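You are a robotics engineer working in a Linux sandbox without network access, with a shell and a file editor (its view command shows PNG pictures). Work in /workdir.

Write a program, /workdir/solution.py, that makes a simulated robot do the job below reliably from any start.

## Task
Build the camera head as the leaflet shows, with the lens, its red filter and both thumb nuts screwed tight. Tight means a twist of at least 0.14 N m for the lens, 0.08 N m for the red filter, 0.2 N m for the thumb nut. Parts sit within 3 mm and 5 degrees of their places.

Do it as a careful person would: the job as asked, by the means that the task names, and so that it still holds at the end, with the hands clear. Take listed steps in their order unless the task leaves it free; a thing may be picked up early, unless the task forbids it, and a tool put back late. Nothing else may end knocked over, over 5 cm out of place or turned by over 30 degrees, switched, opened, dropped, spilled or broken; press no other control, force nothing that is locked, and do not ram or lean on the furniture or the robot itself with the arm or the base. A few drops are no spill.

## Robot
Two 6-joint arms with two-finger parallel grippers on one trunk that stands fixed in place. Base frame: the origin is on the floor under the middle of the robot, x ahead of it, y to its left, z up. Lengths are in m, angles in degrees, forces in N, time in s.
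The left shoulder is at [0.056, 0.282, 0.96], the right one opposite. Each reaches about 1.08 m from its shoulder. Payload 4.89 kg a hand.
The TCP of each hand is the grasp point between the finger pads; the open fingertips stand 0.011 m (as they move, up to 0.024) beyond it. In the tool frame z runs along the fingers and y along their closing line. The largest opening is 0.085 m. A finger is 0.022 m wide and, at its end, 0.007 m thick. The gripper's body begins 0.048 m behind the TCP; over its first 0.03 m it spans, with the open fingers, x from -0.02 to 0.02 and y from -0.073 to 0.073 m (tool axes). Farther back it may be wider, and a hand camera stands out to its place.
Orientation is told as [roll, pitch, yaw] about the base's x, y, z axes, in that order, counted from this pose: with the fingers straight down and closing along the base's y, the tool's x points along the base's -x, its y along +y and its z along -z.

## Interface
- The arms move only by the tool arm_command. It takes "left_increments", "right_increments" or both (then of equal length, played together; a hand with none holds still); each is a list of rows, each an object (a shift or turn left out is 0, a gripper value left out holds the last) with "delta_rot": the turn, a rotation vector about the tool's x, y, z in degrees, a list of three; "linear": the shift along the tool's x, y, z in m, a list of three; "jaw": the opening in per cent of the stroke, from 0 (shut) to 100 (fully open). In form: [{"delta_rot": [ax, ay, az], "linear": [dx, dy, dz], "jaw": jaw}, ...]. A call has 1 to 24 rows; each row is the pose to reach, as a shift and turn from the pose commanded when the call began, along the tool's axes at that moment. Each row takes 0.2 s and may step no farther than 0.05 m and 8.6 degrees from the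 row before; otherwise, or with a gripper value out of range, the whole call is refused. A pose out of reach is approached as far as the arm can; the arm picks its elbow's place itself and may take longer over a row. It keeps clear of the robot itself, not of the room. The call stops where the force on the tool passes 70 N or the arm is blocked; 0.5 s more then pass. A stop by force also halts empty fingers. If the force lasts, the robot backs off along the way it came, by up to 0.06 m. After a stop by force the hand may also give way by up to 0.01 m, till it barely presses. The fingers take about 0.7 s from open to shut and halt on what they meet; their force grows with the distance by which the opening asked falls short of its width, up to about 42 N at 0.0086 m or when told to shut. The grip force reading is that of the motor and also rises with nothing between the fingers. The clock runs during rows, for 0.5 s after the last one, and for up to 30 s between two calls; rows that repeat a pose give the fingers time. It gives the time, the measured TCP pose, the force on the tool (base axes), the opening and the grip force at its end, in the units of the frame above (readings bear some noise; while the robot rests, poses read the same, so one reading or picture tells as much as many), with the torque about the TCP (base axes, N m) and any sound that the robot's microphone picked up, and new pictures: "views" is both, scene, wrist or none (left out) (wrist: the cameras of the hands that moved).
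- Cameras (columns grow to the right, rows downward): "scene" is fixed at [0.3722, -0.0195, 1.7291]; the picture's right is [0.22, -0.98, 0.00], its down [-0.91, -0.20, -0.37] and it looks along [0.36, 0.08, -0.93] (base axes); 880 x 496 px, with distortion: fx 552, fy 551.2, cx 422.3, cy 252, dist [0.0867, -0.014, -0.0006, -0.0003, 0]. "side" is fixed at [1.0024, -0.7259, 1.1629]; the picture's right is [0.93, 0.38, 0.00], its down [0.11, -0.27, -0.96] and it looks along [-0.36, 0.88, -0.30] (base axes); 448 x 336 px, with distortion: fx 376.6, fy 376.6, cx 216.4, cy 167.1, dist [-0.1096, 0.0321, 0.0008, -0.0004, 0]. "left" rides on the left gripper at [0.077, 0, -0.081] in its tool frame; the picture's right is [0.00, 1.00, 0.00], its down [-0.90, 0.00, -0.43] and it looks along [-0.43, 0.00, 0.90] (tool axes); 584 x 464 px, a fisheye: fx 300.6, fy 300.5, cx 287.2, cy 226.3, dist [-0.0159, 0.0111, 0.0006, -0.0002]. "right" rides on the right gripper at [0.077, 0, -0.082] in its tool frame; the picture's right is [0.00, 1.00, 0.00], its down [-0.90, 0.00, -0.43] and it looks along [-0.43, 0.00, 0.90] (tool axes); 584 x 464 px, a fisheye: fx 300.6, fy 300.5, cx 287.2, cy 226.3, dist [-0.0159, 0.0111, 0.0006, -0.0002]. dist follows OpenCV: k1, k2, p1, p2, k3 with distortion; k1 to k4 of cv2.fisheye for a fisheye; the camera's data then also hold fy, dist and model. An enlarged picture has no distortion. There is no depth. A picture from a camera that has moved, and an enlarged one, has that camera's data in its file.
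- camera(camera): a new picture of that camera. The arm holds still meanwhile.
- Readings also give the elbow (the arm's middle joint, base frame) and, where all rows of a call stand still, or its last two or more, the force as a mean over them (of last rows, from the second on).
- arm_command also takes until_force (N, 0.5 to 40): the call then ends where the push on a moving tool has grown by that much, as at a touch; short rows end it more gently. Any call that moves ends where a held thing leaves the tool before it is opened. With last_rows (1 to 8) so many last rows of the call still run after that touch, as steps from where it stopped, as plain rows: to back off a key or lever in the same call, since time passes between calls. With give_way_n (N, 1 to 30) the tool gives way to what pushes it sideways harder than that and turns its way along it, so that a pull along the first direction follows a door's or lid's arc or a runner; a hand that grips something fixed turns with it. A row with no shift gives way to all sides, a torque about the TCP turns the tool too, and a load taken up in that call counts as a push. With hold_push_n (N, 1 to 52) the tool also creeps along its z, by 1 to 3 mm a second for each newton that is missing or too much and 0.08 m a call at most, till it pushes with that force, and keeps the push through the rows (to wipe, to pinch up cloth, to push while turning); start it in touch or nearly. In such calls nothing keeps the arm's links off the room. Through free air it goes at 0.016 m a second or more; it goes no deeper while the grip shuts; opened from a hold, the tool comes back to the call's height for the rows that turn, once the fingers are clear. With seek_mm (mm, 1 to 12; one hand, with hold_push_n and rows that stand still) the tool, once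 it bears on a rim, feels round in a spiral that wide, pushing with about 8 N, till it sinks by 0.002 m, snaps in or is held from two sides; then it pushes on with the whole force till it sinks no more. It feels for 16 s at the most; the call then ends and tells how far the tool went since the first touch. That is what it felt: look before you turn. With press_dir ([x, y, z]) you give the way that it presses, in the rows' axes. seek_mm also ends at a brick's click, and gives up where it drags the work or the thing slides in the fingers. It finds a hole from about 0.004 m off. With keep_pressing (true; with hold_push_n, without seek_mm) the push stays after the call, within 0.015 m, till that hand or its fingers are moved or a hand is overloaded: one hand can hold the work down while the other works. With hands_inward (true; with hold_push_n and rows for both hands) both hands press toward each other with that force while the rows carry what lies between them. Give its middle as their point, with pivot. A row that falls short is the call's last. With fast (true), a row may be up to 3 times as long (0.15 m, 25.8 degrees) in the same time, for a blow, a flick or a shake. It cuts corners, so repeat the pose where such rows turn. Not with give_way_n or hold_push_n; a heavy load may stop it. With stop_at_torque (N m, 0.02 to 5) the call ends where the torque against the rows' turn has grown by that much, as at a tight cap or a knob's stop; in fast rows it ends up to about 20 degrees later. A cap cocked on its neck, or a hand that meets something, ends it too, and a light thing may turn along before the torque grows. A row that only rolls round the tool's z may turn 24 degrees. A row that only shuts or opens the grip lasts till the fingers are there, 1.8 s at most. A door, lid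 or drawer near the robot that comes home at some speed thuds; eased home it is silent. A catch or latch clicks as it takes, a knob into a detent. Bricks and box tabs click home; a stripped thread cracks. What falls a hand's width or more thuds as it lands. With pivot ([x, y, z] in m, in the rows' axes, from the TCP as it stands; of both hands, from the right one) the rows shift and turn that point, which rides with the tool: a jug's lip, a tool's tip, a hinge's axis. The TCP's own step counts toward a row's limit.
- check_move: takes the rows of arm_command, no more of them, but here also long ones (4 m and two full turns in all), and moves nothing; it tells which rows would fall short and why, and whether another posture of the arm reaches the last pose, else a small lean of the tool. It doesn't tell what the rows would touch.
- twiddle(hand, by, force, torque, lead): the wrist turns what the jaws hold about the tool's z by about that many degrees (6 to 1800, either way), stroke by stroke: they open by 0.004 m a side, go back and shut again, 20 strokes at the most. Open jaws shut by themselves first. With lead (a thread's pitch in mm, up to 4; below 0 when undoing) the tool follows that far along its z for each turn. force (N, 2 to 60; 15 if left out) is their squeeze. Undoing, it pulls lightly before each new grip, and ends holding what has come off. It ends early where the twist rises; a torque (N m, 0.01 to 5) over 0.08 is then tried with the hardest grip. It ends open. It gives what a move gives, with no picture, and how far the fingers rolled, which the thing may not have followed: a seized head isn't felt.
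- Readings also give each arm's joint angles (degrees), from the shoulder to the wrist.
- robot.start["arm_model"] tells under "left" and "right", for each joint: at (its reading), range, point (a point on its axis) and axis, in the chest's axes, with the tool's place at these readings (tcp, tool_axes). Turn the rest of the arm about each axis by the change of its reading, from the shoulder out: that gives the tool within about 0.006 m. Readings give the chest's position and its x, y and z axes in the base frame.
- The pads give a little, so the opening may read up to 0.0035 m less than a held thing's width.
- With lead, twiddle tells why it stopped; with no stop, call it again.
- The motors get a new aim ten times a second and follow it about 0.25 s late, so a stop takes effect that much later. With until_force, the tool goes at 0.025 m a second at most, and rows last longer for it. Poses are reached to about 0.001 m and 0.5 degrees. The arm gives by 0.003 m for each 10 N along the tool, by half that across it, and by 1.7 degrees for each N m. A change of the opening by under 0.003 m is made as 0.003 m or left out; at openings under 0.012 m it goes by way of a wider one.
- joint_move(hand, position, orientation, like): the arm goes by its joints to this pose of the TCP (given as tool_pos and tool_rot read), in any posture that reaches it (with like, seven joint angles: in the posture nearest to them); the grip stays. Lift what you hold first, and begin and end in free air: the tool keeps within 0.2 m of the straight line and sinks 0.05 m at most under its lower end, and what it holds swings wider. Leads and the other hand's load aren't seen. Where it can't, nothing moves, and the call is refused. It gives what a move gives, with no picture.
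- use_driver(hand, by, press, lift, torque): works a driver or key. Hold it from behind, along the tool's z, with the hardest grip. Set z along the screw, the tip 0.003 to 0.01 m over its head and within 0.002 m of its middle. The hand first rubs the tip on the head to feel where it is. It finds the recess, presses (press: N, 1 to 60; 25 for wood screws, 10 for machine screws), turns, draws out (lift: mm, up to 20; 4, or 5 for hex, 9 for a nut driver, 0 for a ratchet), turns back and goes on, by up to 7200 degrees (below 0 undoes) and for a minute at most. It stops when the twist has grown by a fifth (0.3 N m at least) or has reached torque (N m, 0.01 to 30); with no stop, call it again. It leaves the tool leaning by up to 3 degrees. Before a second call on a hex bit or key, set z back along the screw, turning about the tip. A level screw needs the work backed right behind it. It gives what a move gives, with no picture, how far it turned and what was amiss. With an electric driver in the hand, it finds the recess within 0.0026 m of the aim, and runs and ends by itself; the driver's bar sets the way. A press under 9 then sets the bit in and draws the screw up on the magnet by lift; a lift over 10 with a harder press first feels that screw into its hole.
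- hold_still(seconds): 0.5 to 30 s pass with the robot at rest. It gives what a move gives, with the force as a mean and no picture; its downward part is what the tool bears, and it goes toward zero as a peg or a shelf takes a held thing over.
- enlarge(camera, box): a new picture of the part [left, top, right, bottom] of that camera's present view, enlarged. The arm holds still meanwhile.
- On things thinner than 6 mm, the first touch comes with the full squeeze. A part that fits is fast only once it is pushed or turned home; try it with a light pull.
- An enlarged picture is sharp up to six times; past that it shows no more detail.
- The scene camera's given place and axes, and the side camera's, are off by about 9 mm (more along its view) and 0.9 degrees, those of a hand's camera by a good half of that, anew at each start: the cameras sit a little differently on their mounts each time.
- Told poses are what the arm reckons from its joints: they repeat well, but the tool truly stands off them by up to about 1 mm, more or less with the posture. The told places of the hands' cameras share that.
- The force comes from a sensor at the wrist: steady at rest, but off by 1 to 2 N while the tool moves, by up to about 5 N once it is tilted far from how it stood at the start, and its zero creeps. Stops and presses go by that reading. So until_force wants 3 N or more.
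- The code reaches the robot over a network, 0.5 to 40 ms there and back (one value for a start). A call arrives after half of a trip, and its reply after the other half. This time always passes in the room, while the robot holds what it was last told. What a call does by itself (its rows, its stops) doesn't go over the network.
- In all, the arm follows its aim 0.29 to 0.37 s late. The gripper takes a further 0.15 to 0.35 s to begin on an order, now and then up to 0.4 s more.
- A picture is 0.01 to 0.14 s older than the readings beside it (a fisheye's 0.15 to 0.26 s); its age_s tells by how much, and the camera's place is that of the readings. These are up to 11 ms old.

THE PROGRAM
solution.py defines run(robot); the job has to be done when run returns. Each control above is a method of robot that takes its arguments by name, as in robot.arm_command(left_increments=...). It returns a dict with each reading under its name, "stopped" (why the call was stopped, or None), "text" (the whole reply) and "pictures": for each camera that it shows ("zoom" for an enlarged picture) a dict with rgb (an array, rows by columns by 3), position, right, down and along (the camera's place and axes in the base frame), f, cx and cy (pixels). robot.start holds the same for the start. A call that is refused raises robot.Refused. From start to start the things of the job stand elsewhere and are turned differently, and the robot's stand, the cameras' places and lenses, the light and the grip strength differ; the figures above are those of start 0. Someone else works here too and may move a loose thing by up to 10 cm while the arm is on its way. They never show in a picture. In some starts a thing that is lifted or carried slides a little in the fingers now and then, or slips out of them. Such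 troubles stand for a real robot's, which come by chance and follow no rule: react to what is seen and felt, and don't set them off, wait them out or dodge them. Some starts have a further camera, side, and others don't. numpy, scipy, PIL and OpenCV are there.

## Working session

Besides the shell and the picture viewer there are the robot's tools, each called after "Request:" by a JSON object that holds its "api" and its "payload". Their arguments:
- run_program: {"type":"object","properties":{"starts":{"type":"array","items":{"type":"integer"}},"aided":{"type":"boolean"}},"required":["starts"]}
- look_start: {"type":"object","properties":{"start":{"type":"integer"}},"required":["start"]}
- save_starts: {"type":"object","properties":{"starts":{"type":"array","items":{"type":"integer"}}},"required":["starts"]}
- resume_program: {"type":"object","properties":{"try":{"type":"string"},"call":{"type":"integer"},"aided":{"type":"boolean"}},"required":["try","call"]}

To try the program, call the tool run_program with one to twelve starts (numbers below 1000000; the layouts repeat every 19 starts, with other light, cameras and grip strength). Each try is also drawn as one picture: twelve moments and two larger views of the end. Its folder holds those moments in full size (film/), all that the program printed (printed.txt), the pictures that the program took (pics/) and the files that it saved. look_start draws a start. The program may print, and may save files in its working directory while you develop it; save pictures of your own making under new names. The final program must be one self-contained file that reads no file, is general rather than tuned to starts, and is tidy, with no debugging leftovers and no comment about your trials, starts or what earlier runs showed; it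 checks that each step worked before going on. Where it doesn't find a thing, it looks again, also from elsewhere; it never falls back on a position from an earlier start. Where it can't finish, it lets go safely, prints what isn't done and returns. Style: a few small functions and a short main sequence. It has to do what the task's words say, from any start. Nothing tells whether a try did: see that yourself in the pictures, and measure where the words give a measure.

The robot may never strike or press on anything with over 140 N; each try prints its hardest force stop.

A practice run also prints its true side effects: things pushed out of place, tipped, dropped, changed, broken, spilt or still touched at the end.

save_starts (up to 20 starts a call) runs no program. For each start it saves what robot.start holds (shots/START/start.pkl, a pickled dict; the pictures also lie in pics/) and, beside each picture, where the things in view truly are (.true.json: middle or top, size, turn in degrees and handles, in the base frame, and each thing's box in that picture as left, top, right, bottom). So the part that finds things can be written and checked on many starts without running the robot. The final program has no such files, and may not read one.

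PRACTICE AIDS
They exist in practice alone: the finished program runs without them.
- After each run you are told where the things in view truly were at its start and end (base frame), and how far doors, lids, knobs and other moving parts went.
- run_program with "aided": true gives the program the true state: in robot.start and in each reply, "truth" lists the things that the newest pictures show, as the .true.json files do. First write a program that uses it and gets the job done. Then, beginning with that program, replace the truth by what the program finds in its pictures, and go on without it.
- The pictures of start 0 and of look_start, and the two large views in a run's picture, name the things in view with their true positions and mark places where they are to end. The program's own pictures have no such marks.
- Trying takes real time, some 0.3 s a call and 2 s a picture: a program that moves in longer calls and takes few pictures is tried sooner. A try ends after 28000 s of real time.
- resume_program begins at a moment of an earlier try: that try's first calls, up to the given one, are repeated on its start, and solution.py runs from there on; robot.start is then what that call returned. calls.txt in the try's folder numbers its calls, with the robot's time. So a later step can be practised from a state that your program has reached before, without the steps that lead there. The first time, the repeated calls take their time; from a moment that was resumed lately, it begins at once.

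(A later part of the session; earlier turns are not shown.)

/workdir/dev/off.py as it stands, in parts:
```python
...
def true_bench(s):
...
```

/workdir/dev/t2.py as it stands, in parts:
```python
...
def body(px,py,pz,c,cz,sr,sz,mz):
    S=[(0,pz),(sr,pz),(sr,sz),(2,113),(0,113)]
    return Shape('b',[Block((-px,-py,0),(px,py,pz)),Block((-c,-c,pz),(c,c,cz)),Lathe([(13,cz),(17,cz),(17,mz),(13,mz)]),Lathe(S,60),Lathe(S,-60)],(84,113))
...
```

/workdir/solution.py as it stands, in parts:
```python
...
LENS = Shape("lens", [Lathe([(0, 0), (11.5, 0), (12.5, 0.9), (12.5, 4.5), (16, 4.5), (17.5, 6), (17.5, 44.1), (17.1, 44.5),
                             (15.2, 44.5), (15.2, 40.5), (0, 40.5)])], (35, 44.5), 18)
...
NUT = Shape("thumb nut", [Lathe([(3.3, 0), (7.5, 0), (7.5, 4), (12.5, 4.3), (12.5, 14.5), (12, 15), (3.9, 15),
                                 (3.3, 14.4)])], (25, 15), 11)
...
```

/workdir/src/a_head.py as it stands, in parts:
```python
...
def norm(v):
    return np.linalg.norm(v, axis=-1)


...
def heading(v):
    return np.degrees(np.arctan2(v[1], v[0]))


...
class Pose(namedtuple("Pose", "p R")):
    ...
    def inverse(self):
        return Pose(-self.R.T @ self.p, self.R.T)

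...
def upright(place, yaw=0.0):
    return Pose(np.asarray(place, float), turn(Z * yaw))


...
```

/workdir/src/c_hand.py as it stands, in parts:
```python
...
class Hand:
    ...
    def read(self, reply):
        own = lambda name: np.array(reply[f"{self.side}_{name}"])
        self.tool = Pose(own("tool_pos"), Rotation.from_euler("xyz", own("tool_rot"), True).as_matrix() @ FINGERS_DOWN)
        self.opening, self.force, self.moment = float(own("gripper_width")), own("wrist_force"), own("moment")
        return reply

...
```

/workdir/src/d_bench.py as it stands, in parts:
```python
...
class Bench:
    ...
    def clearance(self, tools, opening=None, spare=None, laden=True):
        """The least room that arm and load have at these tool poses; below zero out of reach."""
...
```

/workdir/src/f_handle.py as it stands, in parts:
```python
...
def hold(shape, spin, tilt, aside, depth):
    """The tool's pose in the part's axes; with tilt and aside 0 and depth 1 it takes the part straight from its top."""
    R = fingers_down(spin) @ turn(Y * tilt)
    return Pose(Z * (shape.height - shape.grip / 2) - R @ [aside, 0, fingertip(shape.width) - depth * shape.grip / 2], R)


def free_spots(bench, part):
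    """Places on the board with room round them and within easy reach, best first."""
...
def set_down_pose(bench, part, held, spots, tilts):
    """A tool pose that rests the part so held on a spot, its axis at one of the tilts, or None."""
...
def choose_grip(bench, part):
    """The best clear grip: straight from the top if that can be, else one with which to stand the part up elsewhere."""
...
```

```bash
cd /workdir && cat src/f_handle.py dev/t10.py dev/off.py dev/hook.py dev/mk.sh dev/exp5.py
```

```text
# ---------------------------------------------------------------- picking up and setting down

APPROACH, LIFT = 0.045, 0.04
Grip = namedtuple("Grip", "tool opening straight")


def backed(tool, distance=APPROACH):
    return tool.moved(-tool.axis * distance)


def hold(shape, spin, tilt, aside, depth):
    """The tool's pose in the part's axes; with tilt and aside 0 and depth 1 it takes the part straight from its top."""
    R = fingers_down(spin) @ turn(Y * tilt)
    return Pose(Z * (shape.height - shape.grip / 2) - R @ [aside, 0, fingertip(shape.width) - depth * shape.grip / 2], R)


def free_spots(bench, part):
    """Places on the board with room round them and within easy reach, best first."""
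    spots = bench.board([(x, y, 0) for x in np.arange(-0.26, 0.27, 0.02) for y in np.arange(-0.11, 0.12, 0.02)])
    room = distance_to(bench.things(part), spots + Z * 0.01) - part.shape.reach
    cost = 0.15 * norm(spots - bench.body.p) + 0.1 * norm(spots - bench.hand.shoulder) - np.minimum(room, 0.07)
    chosen = []
    for spot in spots[np.argsort(cost)]:
        tool = Pose(spot + Z * 0.12, fingers_down(heading(spot - bench.hand.shoulder)))
        if len(chosen) < 5 and all(norm(spot - other) > 0.07 for other in chosen) and bench.hand.posture(tool, 0.02):
            chosen.append(spot)
    return chosen


def set_down_pose(bench, part, held, spots, tilts):
    """A tool pose that rests the part so held on a spot, its axis at one of the tilts, or None."""
    shape, opening = part.shape, min(part.shape.width + 0.014, STROKE)
    unspin = turn(Z * (90 - heading(held.R[1])))
    for tilt, spot in product(tilts, spots):
        R = turn(Y * tilt) @ unspin
        rest = Pose(-R @ shape.middle * [1, 1, 0] - Z * (shape.hull @ R[2]).min(), R)
        tools = [upright(spot, yaw) @ rest @ held.inverse() for yaw in range(0, 360, 15)]
        tools = [tool for tool in tools if angle(tool.axis, -Z) < 75 and bench.hand.posture(tool, 0.02)]
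        for tool in sorted(tools, key=lambda tool: abs(bench.hand.posture(tool).roll)):
            near = [tool, backed(tool, 0.02), backed(tool), tool.moved(Z * 0.02)]
            if min(bench.clearance(near, width, part, False) for width in (shape.width, opening + 0.01)) > 1 * MM:
                return tool
    return None


def choose_grip(bench, part):
    """The best clear grip: straight from the top if that can be, else one with which to stand the part up elsewhere."""
    shape, options, spots = part.shape, [], free_spots(bench, part)
    ways = [(0, 1), (0, 0.6), (6 * MM, 1), (-6 * MM, 1), (6 * MM, 0.5), (-6 * MM, 0.5)]
    for spin, tilt in product(range(0, 360, 10), range(-180, 180, 10)):
        tool = part.pose @ hold(shape, spin, tilt, 0, 1)
        lean, posture = angle(tool.axis, -Z), bench.hand.posture(tool)
        if lean < 66 and posture:
            cost = (lean ** 2 + min(tilt ** 2, 6000)) / 60 + abs(posture.roll) / 15 + 60 * abs(tool.R[2, 1])
            cost += 40 * abs(np.sin(np.radians(spin))) * (shape is RING)
            for way, (tier, gap) in product(ways, enumerate((0.024, 0.014, 0.007))):
                straight = tilt == 0 and way == ways[0]
                options.append((cost + 15 * tier + 12 * ways.index(way) - 150 * straight, spin, (tilt, *way), gap, straight))

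    @cache
    def can_set_down(way, tilts):
        return set_down_pose(bench, part, hold(shape, 0, *way).inverse(), spots, tilts) is not None

    for tilts in ((0,), (90, -90)):
        for _, spin, way, gap, straight in sorted(options):
            tool, opening = part.pose @ hold(shape, spin, *way), min(shape.width + gap, STROKE)
            if (bench.clearance([tool], opening) > 1.2 * MM and bench.clearance([backed(tool, 0.02), backed(tool)], opening) > 1.2 * MM
                    and bench.clearance([tool, tool.moved(Z * LIFT)], shape.width, part) > 1.2 * MM
                    and (straight or can_set_down(way, tilts))):
                return Grip(tool, min(opening, shape.width + 0.014), straight)
    raise Failed(f"no clear grip on the {shape.name}")


def pick(bench, part, grip):
    hand, shape = bench.hand, part.shape
    hand.jaws(grip.opening)
    bench.travel(backed(grip.tool))
    view = hand.look(part.middle, shape.reach + 0.01)
    pose = fit(shape, part.pose, [view], (0.5, 0.5, 0.1, 0, 0, 0.5 * (shape is RING)), (1, 0.7, 0.5, 0.35))
    if agreement(shape, pose, [view]) < 0.25:
        raise Failed(f"the {shape.name} has been moved")
    tool, part.pose = pose @ part.pose.inverse() @ grip.tool, pose
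    hand.settle(backed(tool, shape.grip + 0.008))
    if hand.feel(tool.p - hand.tool.p, 6):
        hand.move(backed(tool))
        raise Failed(f"the fingers met something at the {shape.name}")
    hand.settle(tool)
    held = hand.tool.inverse() @ pose
    hand.jaws(0)
    if not -0.0045 < hand.opening - shape.width < 0.002:
        hand.jaws(grip.opening)
        hand.move(backed(tool))
        raise Failed(f"the grip on the {shape.name} missed")
    part.held = shape.about(held(shape.middle) * [1, 0, 1], held.R @ turn(Z * (heading(held.R[1]) - 90) * (shape is not RING)))
    hand.move(tool.moved(Z * LIFT), 0.015)


def regard(bench, part):
    """Measures how the part sits in the fingers, where it may have slid."""
    hand, shape = bench.hand, part.shape
    view = hand.look(hand.tool(part.held(shape.middle)), shape.reach + 0.008)
    expected, best = view.carrier @ part.held, (0, None)
    for drop, tilt in product((0, 0.003, 0.006, -0.003, 0.01), (0, 7, -7, 15, -15)):
        if best[0] < 0.55:
            guess = shape.about(expected(shape.middle) - Z * drop, expected.R @ turn(Y * tilt))
            pose = fit(shape, guess, [view], (1, 0.3, 1, 0.3, 2, 2 * (shape is RING)))
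            best = max(best, (agreement(shape, pose, [view]), pose), key=lambda entry: entry[0])
    if best[0] < 0.25:
        raise Failed(f"the {shape.name} doesn't show in the fingers")
    part.held = view.carrier.inverse() @ best[1]


def let_go(bench, part):
    hand = bench.hand
    part.pose, part.held = hand.tool @ part.held, None
    hand.jaws(part.shape.width + 0.014)
    hand.move(backed(hand.tool), 0.02)


def set_down(bench, part):
    """Rests the held part on a free spot, upright if the grip allows."""
    hand, spots = bench.hand, free_spots(bench, part)
    tool = set_down_pose(bench, part, part.held, spots, (0, 90, -90))
    if not tool:
        raise Failed(f"no place to set the {part.shape.name} down")
    rest = tool @ part.held
    bench.travel(tool.moved(Z * 0.025))
    regard(bench, part)
    tool = rest @ part.held.inverse()
    hand.settle(tool.moved(Z * 0.005))
    hand.feel(-Z * 0.012, 3)
    let_go(bench, part)


def fetch(bench, part):
    """Ends with the part held straight from its top, by way of free spots where it lies awkwardly."""
    for _ in range(4):
        locate(bench, part)
        grip = choose_grip(bench, part)
        pick(bench, part, grip)
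        if grip.straight:
            return
        set_down(bench, part)
    raise Failed(f"the {part.shape.name} won't stand upright")
exec(open('/workdir/dev/off.py').read())
SEATS={LENS:[(0,53.7)],FILTER:[(0,94.5)],SPACER:[(60,8),(-60,8)],RING:[(0,82)],NUT:[(60,100),(-60,100)]}
for s in map(int,sys.argv[1:]) if sys.argv[1:] else range(19):
    b=true_bench(s); t0=time.time(); out=[]; h=b.hand
    for shape in (LENS,FILTER,SPACER,RING,NUT):
        for part,(x,z) in zip([p for p in b.parts if p.shape is shape],SEATS[shape]):
            o=shape.name.split()[-1][:4]+'(%d)'%angle(part.pose.axis,Z)
            if shape is SPACER and part.pose.axis[2]<0: pass
            try:
              for k in range(4):
                for t in b.stations(part.middle,.2,2,20): b.travel(t)
                g=choose_grip(b,part); h.opening=g.opening; b.travel(backed(g.tool)); held=g.tool.inverse()@part.pose
                o+=' [lean%d t%d r%d g%d a%d]'%(angle(g.tool.axis,-Z),angle(held.axis,-Z),h.posture(g.tool).roll,(g.opening-shape.width)*1000+.5,round(held(Z*(shape.height-shape.grip/2))[0]*1000)) if not(g.straight and angle(g.tool.axis,-Z)<1 and g.opening>min(.084,shape.width+.013)) else ''
                part.held=held; h.tool=g.tool.moved(Z*LIFT); h.opening=shape.width
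                if g.straight: break
                t=set_down_pose(b,part,held,free_spots(b,part),(0,90,-90)); b.travel(t.moved(Z*.025)); part.pose=t@held; part.held=None; h.tool=backed(t); h.opening=min(.085,shape.width+.014)
                o+='>(%d,%d)r%d'%(*(b.board.inverse()(part.pose.p)[:2]*100),h.posture(t).roll)
              seat=b.body@upright((x*MM,0,z*MM))
              tools=[seat@upright((0,0,0),yaw)@part.held.inverse() for yaw in range(0,360,180 if shape is RING else 15)]
              ok=[t for t in tools if b.clearance([t,t.moved(Z*(max(.113-z*MM,0)+.025))],min(.085,shape.width+.01),laden=False)>.002]
              o+=' ok%d'%len(ok)
              t=min(ok,key=lambda t:abs(h.posture(t).roll)); b.travel(t.moved(Z*(max(.113-z*MM,0)+.025))); part.pose=t@part.held; part.held=None; h.tool=backed(t); h.opening=min(.085,shape.width+.014)
              b.travel(b.above(b.body(Z*.163),0))
            except (Failed,ValueError) as e: o+=' FAIL '+str(e); part.held=None
            out.append(o)
    print(s,'%.0fs cpu %.0f'%(b.rows*.2,time.time()-t0),' | '.join(out),flush=True)
import sys,pickle,glob,time,json,os
for f in sorted(os.path.basename(f)[:-3] for f in glob.glob('/workdir/src/*.py')): exec(compile(open(f'/workdir/src/{f}.py').read(),f,'exec'))
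np.set_printoptions(suppress=True,linewidth=200,precision=2)
def loadv(f,mount=None):
    p=pickle.load(open(f+'.pkl','rb')); p['rgb']=cv2.imread(f+'.png')[...,::-1].copy()
    R=Rotation.from_matrix(np.c_[p['right'],p['down'],p['along']]).as_matrix()
    return View.of(p,Pose(p['tool_p'],R@CAMERA_MOUNT.R.T),mount or CAMERA_MOUNT)
def draw(v,shape,pose,size=440,crop=None,color=(0,0,255)):
    im=(v.image[...,::-1]*255).astype(np.uint8).copy(); _,uv,_=v.outline(shape,pose,shape.width/25)
    if crop:
        c=v.pixels(pose(shape.middle)); h=shape.reach*crop*v.scale(pose(shape.middle)); sc=size/2/h
        M=np.c_[np.eye(2)*sc,size/2-c*sc]
    else: M=np.c_[np.eye(2)*size/max(im.shape[:2]),[0,0]]
    im=cv2.warpAffine(im,M,(size,size),flags=cv2.INTER_CUBIC)
    for q in uv@M[:,:2].T+M[:,2]: cv2.circle(im,tuple(q.round().astype(int)),0,color,-1)
    return im
def sheet(ims,cols,f='/workdir/dev/v.png'):
    ims=ims+[ims[0]*0]*(-len(ims)%cols); cv2.imwrite(f,np.vstack([np.hstack(ims[i:i+cols]) for i in range(0,len(ims),cols)]))

def scene_view(n):
    K=np.array([[n['f'],0,n['cx']],[0,n.get('fy',n['f']),n['cy']],[0,0,1]]); K2=K.copy(); K2[1,1]=n['f']
    p=dict(n); p['rgb']=cv2.undistort(n['rgb'],K,np.array(n['dist']),None,K2) if 'dist' in n else n['rgb']
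    return View.of(p,camera_pose(p))
TRUTH=pickle.load(open('/workdir/dev/truth.pkl','rb'))
def true(s,name): return [t for t in TRUTH[s%19] if t['name']==name]
SH={'lens':LENS,'red filter':FILTER,'spacer':SPACER,'ring light':RING,'thumb nut':NUT}
def true_pose(t,board):
    shape=SH[t['name']]; c=np.array(t['centre']); tilt=t['tilt']
    if shape is LENS: d=level(t['yaw']+180)
    else:
        q=board.inverse()(c); d=board.R@(X*np.sign(q[0]) if abs(q[0])-.31>abs(q[1])-.16 else Y*np.sign(q[1]))
    a=Z*np.cos(np.radians(tilt))+d*np.sin(np.radians(tilt))
    return shape.about(c,turn(swing(Z,a))@turn(Z*t['yaw']))
class FakeRobot:
    def __init__(s,n): s.start=pickle.load(open(f'/workdir/shots/{n%19}/start.pkl','rb'))
def true_bench(s):
    b=Bench(FakeRobot(s)); t=true(s,'camera kit board')[0]; b.board=upright(t['centre'][:2]+[0.75],t['yaw']); b.body=b.board@upright((0,.045,0))
    tl=true(s,'leaflet'); L={0:(-20,330,0),3:(0,310,0),6:(0,360,0),7:(0,330,0),16:(0,330,0)}
    P=upright(tl[0]['centre'][:2]+[0.74],tl[0]['yaw']) if tl else b.board@upright((L[s%19][0]*MM,L[s%19][1]*MM,-.01))
    b.leaflet=P@Pose(-Y*0.0965,turn(-X*30))
    b.parts=[Part(SH[t['name']],true_pose(t,b.board)) for t in TRUTH[s%19] if t['name'] in SH]
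    b.hand,b.idle=sorted((b.hand,b.idle),key=lambda hand:norm(hand.shoulder-b.body.p)+0.1*hand.sign)
    b.hand.tool=b.hand.home
    def play(poses): b.rows+=len(poses)+4.5; b.hand.tool=poses[-1] if poses else b.hand.tool
    b.rows=0; b.hand.play=play; b.hand.look=lambda p,r:None
    return b
np.set_printoptions(suppress=True,linewidth=200,precision=2)
def run_views(d):
    V=pickle.load(open(d+'/views.pkl','rb')); fs=[f for f in sorted(glob.glob(d+'/pics/*_zoom.png'),key=lambda f:int(os.path.basename(f).split('_')[0]))]
    fs=[f for f in fs if cv2.imread(f).shape[1]!=880]
    out=[]
    for r,f in zip(V,fs):
        v=View(np.sqrt(cv2.imread(f)[...,::-1].astype(np.float32)/255),r['f'],r['centre'],Pose(*r['carrier']),Pose(*r['mount'])); v.by=r['by']; v.point=r['point']; v.radius=r['radius']; v.file=f; out.append(v)
    return out
def text(pose): return f"{pose.p*1000} axis {np.degrees(pose.axis)} yaw {heading(pose.R[:,0]):.2f}"


import pickle, sys, time
np.set_printoptions(suppress=True, linewidth=200, precision=2)
VIEWS = []
_look = Hand.look
def _logged(self, point, radius):
    v = _look(self, point, radius); f = sys._getframe(1); names = []
    while f and len(names) < 4: names.append(f.f_code.co_name); f = f.f_back
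    VIEWS.append(dict(by=names, point=point, radius=radius, f=v.f, centre=v.centre, carrier=tuple(v.carrier), mount=tuple(v.mount), opening=self.opening))
    pickle.dump(VIEWS, open('views.pkl', 'wb'))
    return v
Hand.look = _logged
def state(b): return dict(board=tuple(b.board), body=tuple(b.body), leaflet=tuple(b.leaflet), mount=tuple(b.hand.mount), side=b.hand.side,
    parts=[(p.shape.name, p.pose and tuple(p.pose), p.held and tuple(p.held), p.seated) for p in b.parts])
def text(pose): return f"{pose.p*1000} axis {np.degrees(pose.axis)} yaw {heading(pose.R[:,0]):.2f}"
cd /workdir; cat src/*.py $@ > solution.py; python3 -c "import ast;ast.parse(open('solution.py').read())"; date
def run(robot):
    b=Bench(robot); find_bench(b); pickle.dump(state(b),open('state0.pkl','wb'))
    try: calibrate(b)
    except Failed as e: print('FAILED',e)
    m=CAMERA_MOUNT.inverse()@b.hand.mount; print('mount',np.r_[m.p*1000,turn_of(m.R)],'body',text(b.body))
    pickle.dump(state(b),open('state.pkl','wb')); b.hand.jaws(0.085)
    for x,y in ((-.26,-.09),(-.26,.13),(0,.13),(.26,.13),(.26,-.09),(0,-.09)):
        list(b.views(b.board([x,y,0]),0.17,0.35,1,10))
    T=pickle.load(open('/workdir/dev/truth.pkl','rb'))
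    th=min(T.values(),key=lambda ts:min(norm(np.array(t['centre'][:2])-b.body.p[:2])+abs(wrap(2*(t['yaw']-heading(b.body.R[:,0]))))/2000 for t in ts if t['name']=='camera body'))
    SH={'lens':LENS,'red filter':FILTER,'spacer':SPACER,'ring light':RING,'thumb nut':NUT}
    for t in sorted(th,key=lambda t:-t['centre'][1]):
        if t['name'] in SH: list(b.views(np.array(t['centre']),SH[t['name']].reach+0.015))
    print('clock',b.hand.rest()['clock'])
```

```bash
cd /workdir && sed -i "s/except (Failed,ValueError) as e/except (Failed,ValueError,AttributeError) as e/" dev/t10.py && (timeout 550 python3 dev/t10.py 2 3 4 5 6 7 8 9 > /tmp/a.txt 2>&1 &  timeout 550 python3 dev/t10.py 10 11 12 13 14 15 16 17 18 0 1 > /tmp/b.txt 2>&1; wait); cat /tmp/a.txt /tmp/b.txt
```

```text
2 164s cpu 37 lens(89) [lean0 t90 r51 g14 a0]>(-24,-5)r1 [lean20 t70 r1 g14 a0]>(-24,-5)r1 [lean20 t70 r1 g14 a0]>(-24,-5)r1 [lean20 t70 r1 g14 a0]>(-24,-5)r1 FAIL 'NoneType' object has no attribute 'inverse' | filt(0) ok22 | spac(0) ok19 | spac(0) ok19 | ligh(0) ok2 | nut(0) [lean40 t40 r72 g14 a6]>(-4,-9)r0 ok22 | nut(0) [lean29 t29 r1 g14 a6]>(-4,-9)r0 ok22
3 155s cpu 5 lens(89) [lean29 t59 r-138 g14 a0]>(-16,-9)r-3 ok22 | filt(32) [lean13 t20 r-15 g14 a0]>(-14,-6)r5 ok22 | spac(0) ok19 | spac(0) ok19 | ligh(0) ok2 | nut(0) [lean10 t10 r-3 g14 a0]>(-4,-9)r-4 ok22 | nut(0) ok22
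4 133s cpu 3 lens(89) [lean39 t49 r-24 g14 a0]>(-2,-10)r5 ok23 | filt(0) ok23 | spac(0) ok19 | spac(0) ok18 | ligh(10) [lean12 t20 r14 g7 a0]>(-18,-11)r5 ok2 | nut(0) ok22 | nut(0) ok22
5 140s cpu 6 lens(89) [lean14 t80 r-8 g14 a0]>(-2,-13)r1 [lean40 t49 r1 g14 a0]>(-2,-10)r1 ok22 | filt(0) ok23 | spac(0) ok17 | spac(0) ok18 | ligh(0) ok2 | nut(0) ok22 | nut(0) ok22
6 173s cpu 3 lens(89) [lean49 t40 r-61 g14 a0]>(3,-10)r113 [lean10 t10 r-3 g14 a0]>(3,-10)r0 [lean10 t10 r0 g14 a0]>(3,-10)r0 [lean10 t10 r0 g14 a0]>(3,-10)r0 FAIL 'NoneType' object has no attribute 'inverse' | filt(25) [lean25 t0 r-52 g14 a0] ok22 | spac(0) ok19 | spac(0) ok20 | ligh(0) ok2 | nut(0) [lean10 t10 r2 g14 a0]>(-6,-9)r-6 [lean10 t10 r2 g14 a0]>(-6,-9)r-6 [lean10 t9 r2 g14 a0]>(-6,-9)r-6 [lean10 t9 r2 g14 a0]>(-6,-9)r-6 FAIL 'NoneType' object has no attribute 'inverse' | nut(0) ok22
7 121s cpu 2 lens(89) [lean49 t40 r4 g14 a0]>(-6,-10)r6 ok23 | filt(0) ok23 | spac(0) ok19 | spac(0) ok18 | ligh(0) ok2 | nut(0) ok22 | nut(0) ok22
8 132s cpu 6 lens(89) [lean14 t100 r24 g14 a0]>(-14,-11)r0 [lean40 t49 r0 g14 a0]>(-14,-8)r0 ok23 | filt(0) ok22 | spac(0) ok18 | spac(0) ok19 | ligh(0) ok2 | nut(0) ok22 | nut(0) ok23
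9 152s cpu 7 lens(107) [lean2 t110 r88 g14 a0]>(0,-12)r5 [lean40 t50 r3 g14 a0]>(1,-11)r4 ok23 | filt(0) ok22 | spac(0) ok17 | spac(0) ok18 | ligh(0) [lean10 t10 r7 g7 a0]>(-22,-7)r-4 ok2 | nut(0) ok23 | nut(0) ok23
10 120s cpu 2 lens(89) [lean49 t40 r13 g14 a0]>(0,-10)r-2 ok22 | filt(0) ok23 | spac(0) ok18 | spac(0) ok20 | ligh(0) ok2 | nut(0) ok23 | nut(0) ok23
11 130s cpu 3 lens(89) [lean22 t70 r-25 g14 a0]>(-20,-11)r109 ok22 | filt(0) ok22 | spac(0) ok18 | spac(0) ok17 | ligh(0) ok2 | nut(0) ok23 | nut(0) ok22
12 118s cpu 2 lens(89) [lean39 t50 r52 g14 a0]>(-10,-11)r4 ok22 | filt(0) ok23 | spac(0) ok19 | spac(0) ok19 | ligh(0) ok2 | nut(0) ok22 | nut(0) ok22
13 135s cpu 3 lens(89) [lean49 t40 r-31 g14 a0]>(-14,-7)r-6 ok22 | filt(0) ok22 | spac(0) ok17 | spac(0) ok18 | ligh(0) ok2 | nut(0) [lean10 t10 r23 g14 a0]>(-8,-9)r2 ok23 | nut(0) ok22
14 153s cpu 5 lens(89) [lean39 t50 r41 g14 a0]>(-4,-8)r-4 ok23 | filt(0) ok23 | spac(0) ok17 | spac(0) [lean10 t10 r0 g14 a0]>(-8,-10)r-2 ok18 | ligh(13) [lean36 t50 r166 g7 a-6]>(-18,-11)r29 ok2 | nut(0) ok23 | nut(0) ok23
15 120s cpu 2 lens(89) [lean49 t39 r43 g14 a0]>(3,-10)r0 ok22 | filt(0) ok22 | spac(0) ok18 | spac(0) ok17 | ligh(0) ok2 | nut(0) ok23 | nut(0) ok22
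16 132s cpu 3 lens(89) [lean49 t40 r11 g14 a0]>(-4,-10)r0 ok23 | filt(0) ok22 | spac(0) ok19 | spac(0) ok19 | ligh(0) [lean10 t10 r3 g7 a0]>(-18,-10)r-2 ok2 | nut(0) ok23 | nut(0) ok22
17 127s cpu 3 lens(89) [lean22 t70 r-145 g14 a0]>(-2,-10)r78 ok23 | filt(0) ok23 | spac(0) ok17 | spac(0) ok18 | ligh(0) ok2 | nut(0) ok23 | nut(0) ok23
18 117s cpu 2 lens(89) [lean49 t39 r28 g14 a0]>(-16,-4)r32 ok23 | filt(0) ok23 | spac(0) ok19 | spac(0) ok19 | ligh(0) ok2 | nut(0) ok23 | nut(0) ok22
0 133s cpu 3 lens(89) [lean49 t40 r-45 g14 a0]>(5,-10)r4 ok22 | filt(0) ok23 | spac(0) ok19 | spac(0) ok18 | ligh(0) [lean29 t29 r6 g7 a6]>(-19,-7)r-4 ok2 | nut(0) ok23 | nut(0) ok23
1 141s cpu 3 lens(89) [lean29 t59 r-115 g14 a0]>(11,-8)r12 ok22 | filt(0) ok23 | spac(0) ok19 | spac(0) ok18 | ligh(11) [lean11 t0 r-66 g7 a0] ok2 | nut(0) ok22 | nut(49) [lean40 t10 r37 g14 a0]>(5,-9)r1 ok23
```

```bash
cd /workdir && cat > dev/t11.py <<'E'
exec(open('/workdir/dev/off.py').read())
for s in range(19):
    b=true_bench(s); print(s, b.body.p*1000, '%.0f'%heading(b.body.R[:,0]), 'dist %.3f'%norm((b.body.p-b.hand.shoulder)[:2]), b.hand.shoulder)
for s,xy,shape in ((6,(-.06,-.09),NUT),(6,(.03,-.10),LENS),(2,(-.24,-.05),LENS)):
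    b=true_bench(s); p=[p for p in b.parts if p.shape is shape][0]; p.pose=b.board@upright((*xy,0))
    print(s,p.pose.p,[round(b.clearance([p.pose@hold(shape,sp,0,0,1)],shape.width+.014)*1000) for sp in range(0,360,30)])
    print([(q.shape.name,(b.board.inverse()(q.middle)*1000).round()) for q in b.parts])
E
python3 dev/t11.py
```

```text
0 [742.69  93.91 750.  ] -43 dist 0.854 [ 0.06 -0.42  0.96]
1 [480.99 -33.79 750.  ] -91 dist 0.571 [ 0.06 -0.42  0.96]
2 [800.69 -51.09 750.  ] -43 dist 0.828 [ 0.06 -0.42  0.96]
3 [ 741.82 -115.18  750.  ] -45 dist 0.747 [ 0.06 -0.42  0.96]
4 [722.82  23.82 750.  ] -45 dist 0.798 [ 0.06 -0.42  0.96]
5 [750.94 -31.92 750.  ] -53 dist 0.792 [ 0.06 -0.42  0.96]
6 [ 493.99 -381.21  750.  ] -89 dist 0.436 [ 0.06 -0.42  0.96]
7 [720.44 -22.89 750.  ] -48 dist 0.771 [ 0.06 -0.42  0.96]
8 [658.11 -24.56 750.  ] -42 dist 0.717 [ 0.06 -0.42  0.96]
9 [723.91  51.69 750.  ] -47 dist 0.814 [ 0.06 -0.42  0.96]
10 [653.94  68.08 750.  ] -53 dist 0.769 [ 0.06 -0.42  0.96]
11 [653.69 -26.09 750.  ] -43 dist 0.713 [ 0.06 -0.42  0.96]
12 [710.82 -20.18 750.  ] -45 dist 0.764 [ 0.06 -0.42  0.96]
13 [641.91  51.69 750.  ] -47 dist 0.749 [ 0.06 -0.42  0.96]
14 [771.96  60.52 750.  ] -49 dist 0.859 [ 0.06 -0.42  0.96]
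15 [645.11  -8.56 750.  ] -42 dist 0.715 [ 0.06 -0.42  0.96]
16 [741.69 -48.09 750.  ] -43 dist 0.777 [ 0.06 -0.42  0.96]
17 [673.44  10.11 750.  ] -48 dist 0.749 [ 0.06 -0.42  0.96]
18 [777.69  51.91 750.  ] -43 dist 0.859 [ 0.06 -0.42  0.96]
6 [ 0.36 -0.32  0.75] [-1000, -1000, -1000, -1000, -1000, -1000, -1000, -1000, -1000, -1000, -1000, -1000]
[('ring light', array([235.,  97.,   9.])), ('spacer', array([-170.,   91.,   43.])), ('spacer', array([-240.,   91.,   43.])), ('lens', array([  99., -115.,   18.])), ('red filter', array([-321.,   61.,    1.])), ('thumb nut', array([-60., -90.,   7.])), ('thumb nut', array([ 299., -131.,    7.]))]
6 [ 0.35 -0.41  0.75] [-1000, -1000, -1000, -1000, -1000, -1000, -1000, -1000, -1000, -1000, -1000, -1000]
[('ring light', array([235.,  97.,   9.])), ('spacer', array([-170.,   91.,   43.])), ('spacer', array([-240.,   91.,   43.])), ('lens', array([  30., -100.,   22.])), ('red filter', array([-321.,   61.,    1.])), ('thumb nut', array([ -86., -115.,    7.])), ('thumb nut', array([ 299., -131.,    7.]))]
2 [0.56 0.04 0.75] [7, 7, 7, 7, 7, 7, 7, 7, 7, 7, 7, 7]
[('ring light', array([ 107., -107.,    9.])), ('spacer', array([-169.,   91.,   43.])), ('spacer', array([-240.,   91.,   43.])), ('lens', array([-240.,  -50.,   22.])), ('red filter', array([-153., -110.,    6.])), ('thumb nut', array([ 25., 138.,   7.])), ('thumb nut', array([269., 112.,   7.]))]
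```

```bash
cd /workdir && cat > dev/t11.py <<'E'
exec(open('/workdir/dev/off.py').read())
b=true_bench(2); p=[p for p in b.parts if p.shape is LENS][0]
print(b.board.inverse()(p.middle), b.board.R.T@p.pose.axis)
sp=free_spots(b,p); print(b.board.inverse()(np.array(sp)))
for t in range(20,100,10):
  for sg in (1,-1):
    r=set_down_pose(b,p,hold(LENS,0,sg*t,0,1).inverse(),sp,(0,)); print(sg*t, r and (b.board.inverse()(r.p).round(2), b.board.R.T@r.axis))
g=choose_grip(b,p); held=g.tool.inverse()@p.pose; t=set_down_pose(b,p,held,sp,(0,90,-90)); p.pose=t@held; print(b.board.inverse()(p.middle), b.board.R.T@p.pose.axis)
E
python3 dev/t11.py
```

```text
[-0.19  0.04  0.02] [0.94 0.34 0.  ]
[[-0.24 -0.03  0.  ]
 [-0.06 -0.09  0.  ]
 [-0.16 -0.01  0.  ]
 [ 0.18  0.01  0.  ]
 [-0.26 -0.11  0.  ]]
20 (array([-0.24, -0.03,  0.05]), array([-0.1 , -0.33, -0.94]))
-20 (array([-0.24, -0.03,  0.05]), array([ 0.1 ,  0.33, -0.94]))
30 (array([-0.24, -0.02,  0.05]), array([-0.15, -0.48, -0.87]))
-30 (array([-0.24, -0.04,  0.05]), array([ 0.15,  0.48, -0.87]))
40 (array([-0.23, -0.02,  0.05]), array([-0.47, -0.44, -0.77]))
-40 (array([-0.24, -0.04,  0.05]), array([ 0.19,  0.61, -0.77]))
50 (array([-0.23, -0.02,  0.04]), array([-0.68, -0.36, -0.64]))
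-50 (array([-0.24, -0.04,  0.04]), array([ 0.22,  0.73, -0.64]))
60 (array([-0.25, -0.02,  0.04]), array([ 0.73, -0.46, -0.5 ]))
-60 None
70 (array([-0.25, -0.02,  0.04]), array([ 0.8 , -0.5 , -0.34]))
-70 None
80 None
-80 None
90 None
-90 None
[-0.24 -0.03  0.02] [0.29 0.96 0.  ]
```

```bash
cd /workdir && ls runs && cat dev/exp3.py dev/exp4.py; for d in runs/007*; do cat $d/printed.txt | cut -c1-260 | head -70; done; tail -n 12 runs/006*/printed.txt | cut -c1-900
```

```text
002_start0
003_start0
004_start0
005_start0
006_start0
007_start0
008_start19
008_start20
008_start21
008_start22
008_start23
008_start24
008_start25
008_start26
008_start27
008_start28
009_start39
009_start46
def run(robot):
    L,h=revive(robot,0)
    brief(h,h.jaws(0),'shut'); brief(h,h.rest(),'rest')
    for k in range(14):
        r=h.command([{'delta_rot':[0,0,0.4 if k<8 else 2]}]*3); brief(h,r,'roll')
        if k%3==1: tru(robot,'lens','camera body')
    for k in range(10):
        r=h.command([{'delta_rot':[0,0,-0.4 if k<6 else -2]}]*3); brief(h,r,'back')
        if k%3==0: tru(robot,'lens','camera body')
    for k in range(6):
        r=h.command([{'linear':[0,0.0007,0]}]*3); brief(h,r,'push')
    tru(robot,'lens','camera body')
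def run(robot):
    L=Hand(robot,'left');R=Hand(robot,'right')
    for h in (L,R):
        h.move(Pose(np.r_[h.tool.p[:2],1.12],FINGERS_DOWN)); r=h.move(Pose(np.array([0.36,0.53*h.sign,1.15]),FINGERS_DOWN)); brief(h,r,'park')
    H,W=robot.start['pictures']['scene']['rgb'].shape[:2]; tiles=[]
    for a,b in product((0,.46),repeat=2):
        r=robot.enlarge(camera='scene',box=[int(a*W),int(b*H),int((a+.54)*W),int((b+.54)*H)]); tiles.append(r['pictures']['zoom'])
    r=robot.camera(camera='scene')
    pickle.dump((tiles,r['pictures']['scene'],r['truth']),open('survey.pkl','wb'))
shut t 268.8 p [742.6  94.1 855.3] [-0.9, 0.0, -66.0] F [0.  0.2 0.5] M [-0.05  0.02 -0.01] w 0.0353 gf 41.9 stopped None | 
rest t 269.9 p [742.6  94.1 855.3] [-0.9, 0.0, -65.9] F [-0.2  0.3  0.3] M [-0.06 -0.01 -0.01] w 0.0353 gf 42.0 stopped None | 
roll t 271.1 p [742.6  94.1 855.3] [-0.9, 0.0, -66.1] F [0.4 0.  0.2] M [-0.01  0.03  0.18] w 0.0353 gf 41.7 stopped None | 
roll t 272.3 p [742.6  94.  855.2] [-1.0, 0.0, -66.2] F [0.3 0.4 0.2] M [-0.05  0.02  0.19] w 0.0353 gf 42.1 stopped None | 
   truth [('camera body', [0.743, 0.094, 0.806], -44.0, 0), ('lens', [0.743, 0.094, 0.826], -45.0, 0)]
roll t 273.6 p [742.6  94.  855.2] [-1.0, 0.0, -66.8] F [0.5 0.2 0.4] M [-0.02  0.03  0.19] w 0.0353 gf 42.2 stopped None | 
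roll t 274.8 p [742.6  94.  855.2] [-1.0, 0.1, -67.4] F [0.4 0.1 0.4] M [0.   0.02 0.22] w 0.0353 gf 41.5 stopped None | 
roll t 276.0 p [742.6  94.  855.2] [-1.0, 0.1, -67.5] F [0.2 0.2 0.6] M [-0.01  0.    0.14] w 0.0353 gf 41.6 stopped None | 
   truth [('camera body', [0.743, 0.094, 0.806], -44.0, 0), ('lens', [0.743, 0.094, 0.826], -46.0, 0)]
roll t 277.3 p [742.6  94.  855.2] [-1.1, 0.1, -68.1] F [0.  0.5 0.3] M [-0.07 -0.02  0.2 ] w 0.0353 gf 41.3 stopped None | 
roll t 278.5 p [742.6  94.  855.2] [-1.1, 0.1, -68.1] F [0.3 0.4 0.4] M [-0.05  0.04  0.18] w 0.0353 gf 41.7 stopped None | 
roll t 279.7 p [742.7  94.  855.2] [-1.1, 0.2, -68.7] F [-0.2  0.3  0.5] M [-0.04 -0.02  0.2 ] w 0.0353 gf 42.0 stopped None | 
   truth [('camera body', [0.743, 0.094, 0.806], -44.0, 0), ('lens', [0.743, 0.094, 0.826], -48.0, 0)]
roll t 281.0 p [742.7  94.  855.2] [-1.1, 0.2, -70.7] F [-0.1  0.4  0.3] M [-0.07 -0.04  0.21] w 0.0353 gf 41.7 stopped None | 
roll t 282.2 p [742.7  94.  855.2] [-1.2, 0.2, -73.0] F [ 0.4  0.2 -0.1] M [-0.04  0.02  0.2 ] w 0.0353 gf 42.1 stopped None | 
roll t 283.4 p [742.6  94.2 855.2] [-1.1, -0.1, -74.5] F [-0.2  0.3  0. ] M [0.   0.02 0.24] w 0.0353 gf 42.0 stopped None | 
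   truth [('camera body', [0.743, 0.094, 0.806], -45.0, 0), ('lens', [0.743, 0.094, 0.826], -53.0, 0)]
roll t 284.7 p [742.5  94.5 855.1] [-1.0, 0.0, -76.6] F [0.  0.4 0.1] M [ 0.18 -0.01  0.29] w 0.0353 gf 42.0 stopped None | 
roll t 285.9 p [742.6  94.9 855. ] [-0.8, 0.1, -78.8] F [-0.2  0.4  0.2] M [ 0.1  -0.05  0.23] w 0.0353 gf 41.5 stopped None | 
roll t 287.1 p [742.8  94.9 855. ] [-0.7, -0.2, -80.8] F [1.  2.8 0.1] M [0.02 0.05 0.21] w 0.0353 gf 41.6 stopped None | 
   truth [('camera body', [0.743, 0.094, 0.807], -50.0, 0), ('lens', [0.743, 0.094, 0.826], -58.0, 0)]
back t 288.4 p [742.9  95.  855. ] [-0.8, -0.3, -80.8] F [0.1 0.3 0.2] M [ 0.02 -0.17  0.  ] w 0.0353 gf 41.7 stopped None | 
   truth [('camera body', [0.743, 0.094, 0.807], -50.0, 0), ('lens', [0.743, 0.094, 0.826], -58.0, 0)]
back t 289.6 p [742.9  95.  855. ] [-0.7, -0.3, -80.7] F [-0.4 -0.3  0. ] M [ 0.02  0.04 -0.26] w 0.0353 gf 41.7 stopped None | 
back t 290.9 p [742.9  95.  855. ] [-0.8, -0.3, -80.7] F [-0.4 -0.3  0.1] M [-0.01  0.02 -0.22] w 0.0353 gf 41.6 stopped None | 
back t 292.1 p [742.8  95.  855. ] [-0.8, -0.3, -80.1] F [0.2 0.1 0.1] M [-0.01  0.05 -0.28] w 0.0353 gf 41.3 stopped None | 
   truth [('camera body', [0.743, 0.094, 0.806], -50.0, 0), ('lens', [0.743, 0.094, 0.826], -57.0, 0)]
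back t 293.4 p [742.8  95.  855. ] [-0.8, -0.3, -79.5] F [0.1 0.1 0.2] M [-0.01  0.02 -0.26] w 0.0353 gf 41.4 stopped None | 
back t 294.6 p [742.8  95.  855. ] [-0.8, -0.3, -79.5] F [0.1 0.2 0.3] M [-0.02  0.02 -0.26] w 0.0353 gf 42.6 stopped None | 
back t 295.8 p [742.8  95.  855. ] [-0.8, -0.3, -77.2] F [-0.1 -0.1  0.3] M [ 0.04 -0.02 -0.24] w 0.0353 gf 41.9 stopped None | 
   truth [('camera body', [0.743, 0.094, 0.806], -50.0, 0), ('lens', [0.743, 0.094, 0.826], -55.0, 0)]
back t 297.1 p [742.8  95.  855. ] [-0.8, -0.3, -75.3] F [-0.5  0.2  0.4] M [-0.02 -0.08 -0.26] w 0.0353 gf 41.5 stopped None | 
back t 298.3 p [742.3  94.8 855. ] [-0.8, -0.2, -72.9] F [-1.1  1.7  0. ] M [ 0.03 -0.13 -0.09] w 0.0353 gf 42.4 stopped None | 
back t 299.5 p [742.4  94.8 855.1] [-0.9, -0.2, -71.2] F [ 0.2 -0.3  0.5] M [-0.01 -0.11 -0.23] w 0.0353 gf 41.4 stopped None | 
   truth [('camera body', [0.742, 0.094, 0.807], -49.0, 0), ('lens', [0.743, 0.094, 0.826], -49.0, 0)]
push t 300.8 p [742.9  95.1 855.3] [-1.2, -0.3, -71.2] F [-2.4 -0.8  0.7] M [-0.09  0.01 -0.22] w 0.0353 gf 41.8 stopped None | 
push t 302.0 p [743.1  95.3 855.3] [-1.4, -0.3, -71.2] F [-2.9 -1.2  0.8] M [-0.12  0.07 -0.23] w 0.0353 gf 41.7 stopped None | 
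push t 303.2 p [743.4  95.5 855.4] [-1.6, -0.3, -71.2] F [-4.4 -1.   1.1] M [-0.2   0.11 -0.2 ] w 0.0353 gf 41.7 stopped None | 
push t 304.4 p [743.5  95.4 855.4] [-1.6, -0.3, -71.1] F [-4.2 -1.3  0.8] M [-0.16  0.15 -0.18] w 0.0353 gf 41.7 stopped None | 
push t 305.6 p [744.   95.6 855.5] [-1.7, -0.3, -71.1] F [-4.8 -1.4  1. ] M [-0.19  0.15 -0.18] w 0.0353 gf 41.7 stopped None | 
push t 306.9 p [745.5  95.9 855.6] [-1.6, -0.2, -71.0] F [-3.9 -1.2  0.1] M [-0.11  0.13 -0.11] w 0.0353 gf 41.7 stopped None | 
   truth [('camera body', [0.745, 0.095, 0.807], -49.0, 1), ('lens', [0.745, 0.095, 0.826], -48.0, 1)]
lens_held4 seen [ 0.54  0.18 49.73] axis [ 2.00e-02 -1.70e-01 -5.73e+01] yaw 179.62
agree 0.771903515213867
foot [742.02  93.9  811.87] axis [-3.00e-02  1.50e-01  5.73e+01] yaw 45.28
True
insert t 159.9 p [742.6  94.8 856.6] [-0.3, 0.2, 44.9] F [0.6 0.3 0.4] M [0.01 0.06 0.01] w 0.0353 gf 41.7 stopped None | 
foot [-1.000e-02 -4.200e-01  5.676e+01] axis [-0.12  0.17 57.3 ] yaw 87.68
twiddle t 228.1 p [743.5  94.3 855.7] [-0.1, -0.3, -125.1] F [ 0.8 -0.2 -0.1] M [ 0.03  0.11 -0.02] w 0.0532 gf 0.0 stopped None | fingers rolled: 1070.0 / strokes: 7
{'stopped': None, 'clock': 228.1, 'right_tool_pos': [0.7435, 0.0943, 0.8557], 'right_tool_rot': [-0.1, -0.3, -125.1], 'right_wrist_force': [0.8, -0.2, -0.1], 'right_mean force': [0.58, 0.01, -0.57], 'right_moment': [0.03, 0.11, -0.02], 'right_gripper_width': 0.0532, 'right_gripper_force': 0.0, 'right_joint angles': [28.0, 58.7, 0.0, 43.5, 101.9, 90.0, 153.1], 'right_elbow': [0.3771, -0.2438, 1.1809], 'fingers rolled': 1070.0, 'strokes': 7, 'pictures': {}}
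{'name': 'lens', 'centre': [0.743, 0.094, 0.827], 'size': [0.035, 0.035, 0.044], 'yaw': -44.0, 'tilt': 0, 'foot_top_z': [0.805, 0.849]} {'name': 'camera body', 'centre': [0.743, 0.094, 0.806], 'size': [0.156, 0.084, 0.113], 'yaw': -44.0, 'tilt': 0, 'foot_top_z': [0.75, 0.863]}
twiddle t 266.4 p [742.7  94.3 855.1] [-0.9, 0.0, -66.0] F [ 0.1 -0.1  0.2] M [ 0.01  0.   -0.02] w 0.0525 gf 0.1 stopped the twist at the wrist rose to the torque asked for | fingers rolled: 307.0 / strokes: 4 / stopped: the twist at the wrist rose to the torque asked for
{'stopped': 'the twist at the wrist rose to the torque asked for', 'clock': 266.4, 'right_tool_pos': [0.7427, 0.0943, 0.8551], 'right_tool_rot': [-0.9, 0.0, -66.0], 'right_wrist_force': [0.1, -0.1, 0.2], 'right_mean force': [0.04, -0.02, 0.09], 'right_moment': [0.01, 0.0, -0.02], 'right_gripper_width': 0.0525, 'right_gripper_force': 0.1, 'right_joint angles': [27.9, 59.0, 0.0, 42.8, 100.9, 89.9, 93.9], 'right_elbow': [0.3792, -0.243, 1.1788], 'fingers rolled': 307.0, 'strokes': 4, 'pictures': {}}
{'name': 'lens', 'centre': [0.743, 0.094, 0.826], 'size': [0.035, 0.035, 0.044], 'yaw': -45.0, 'tilt': 0, 'foot_top_z': [0.804, 0.848]} {'name': 'camera body', 'centre': [0.743, 0.094, 0.806], 'size': [0.156, 0.084, 0.113], 'yaw': -44.0, 'tilt': 0, 'foot_top_z': [0.75, 0.863]}
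```

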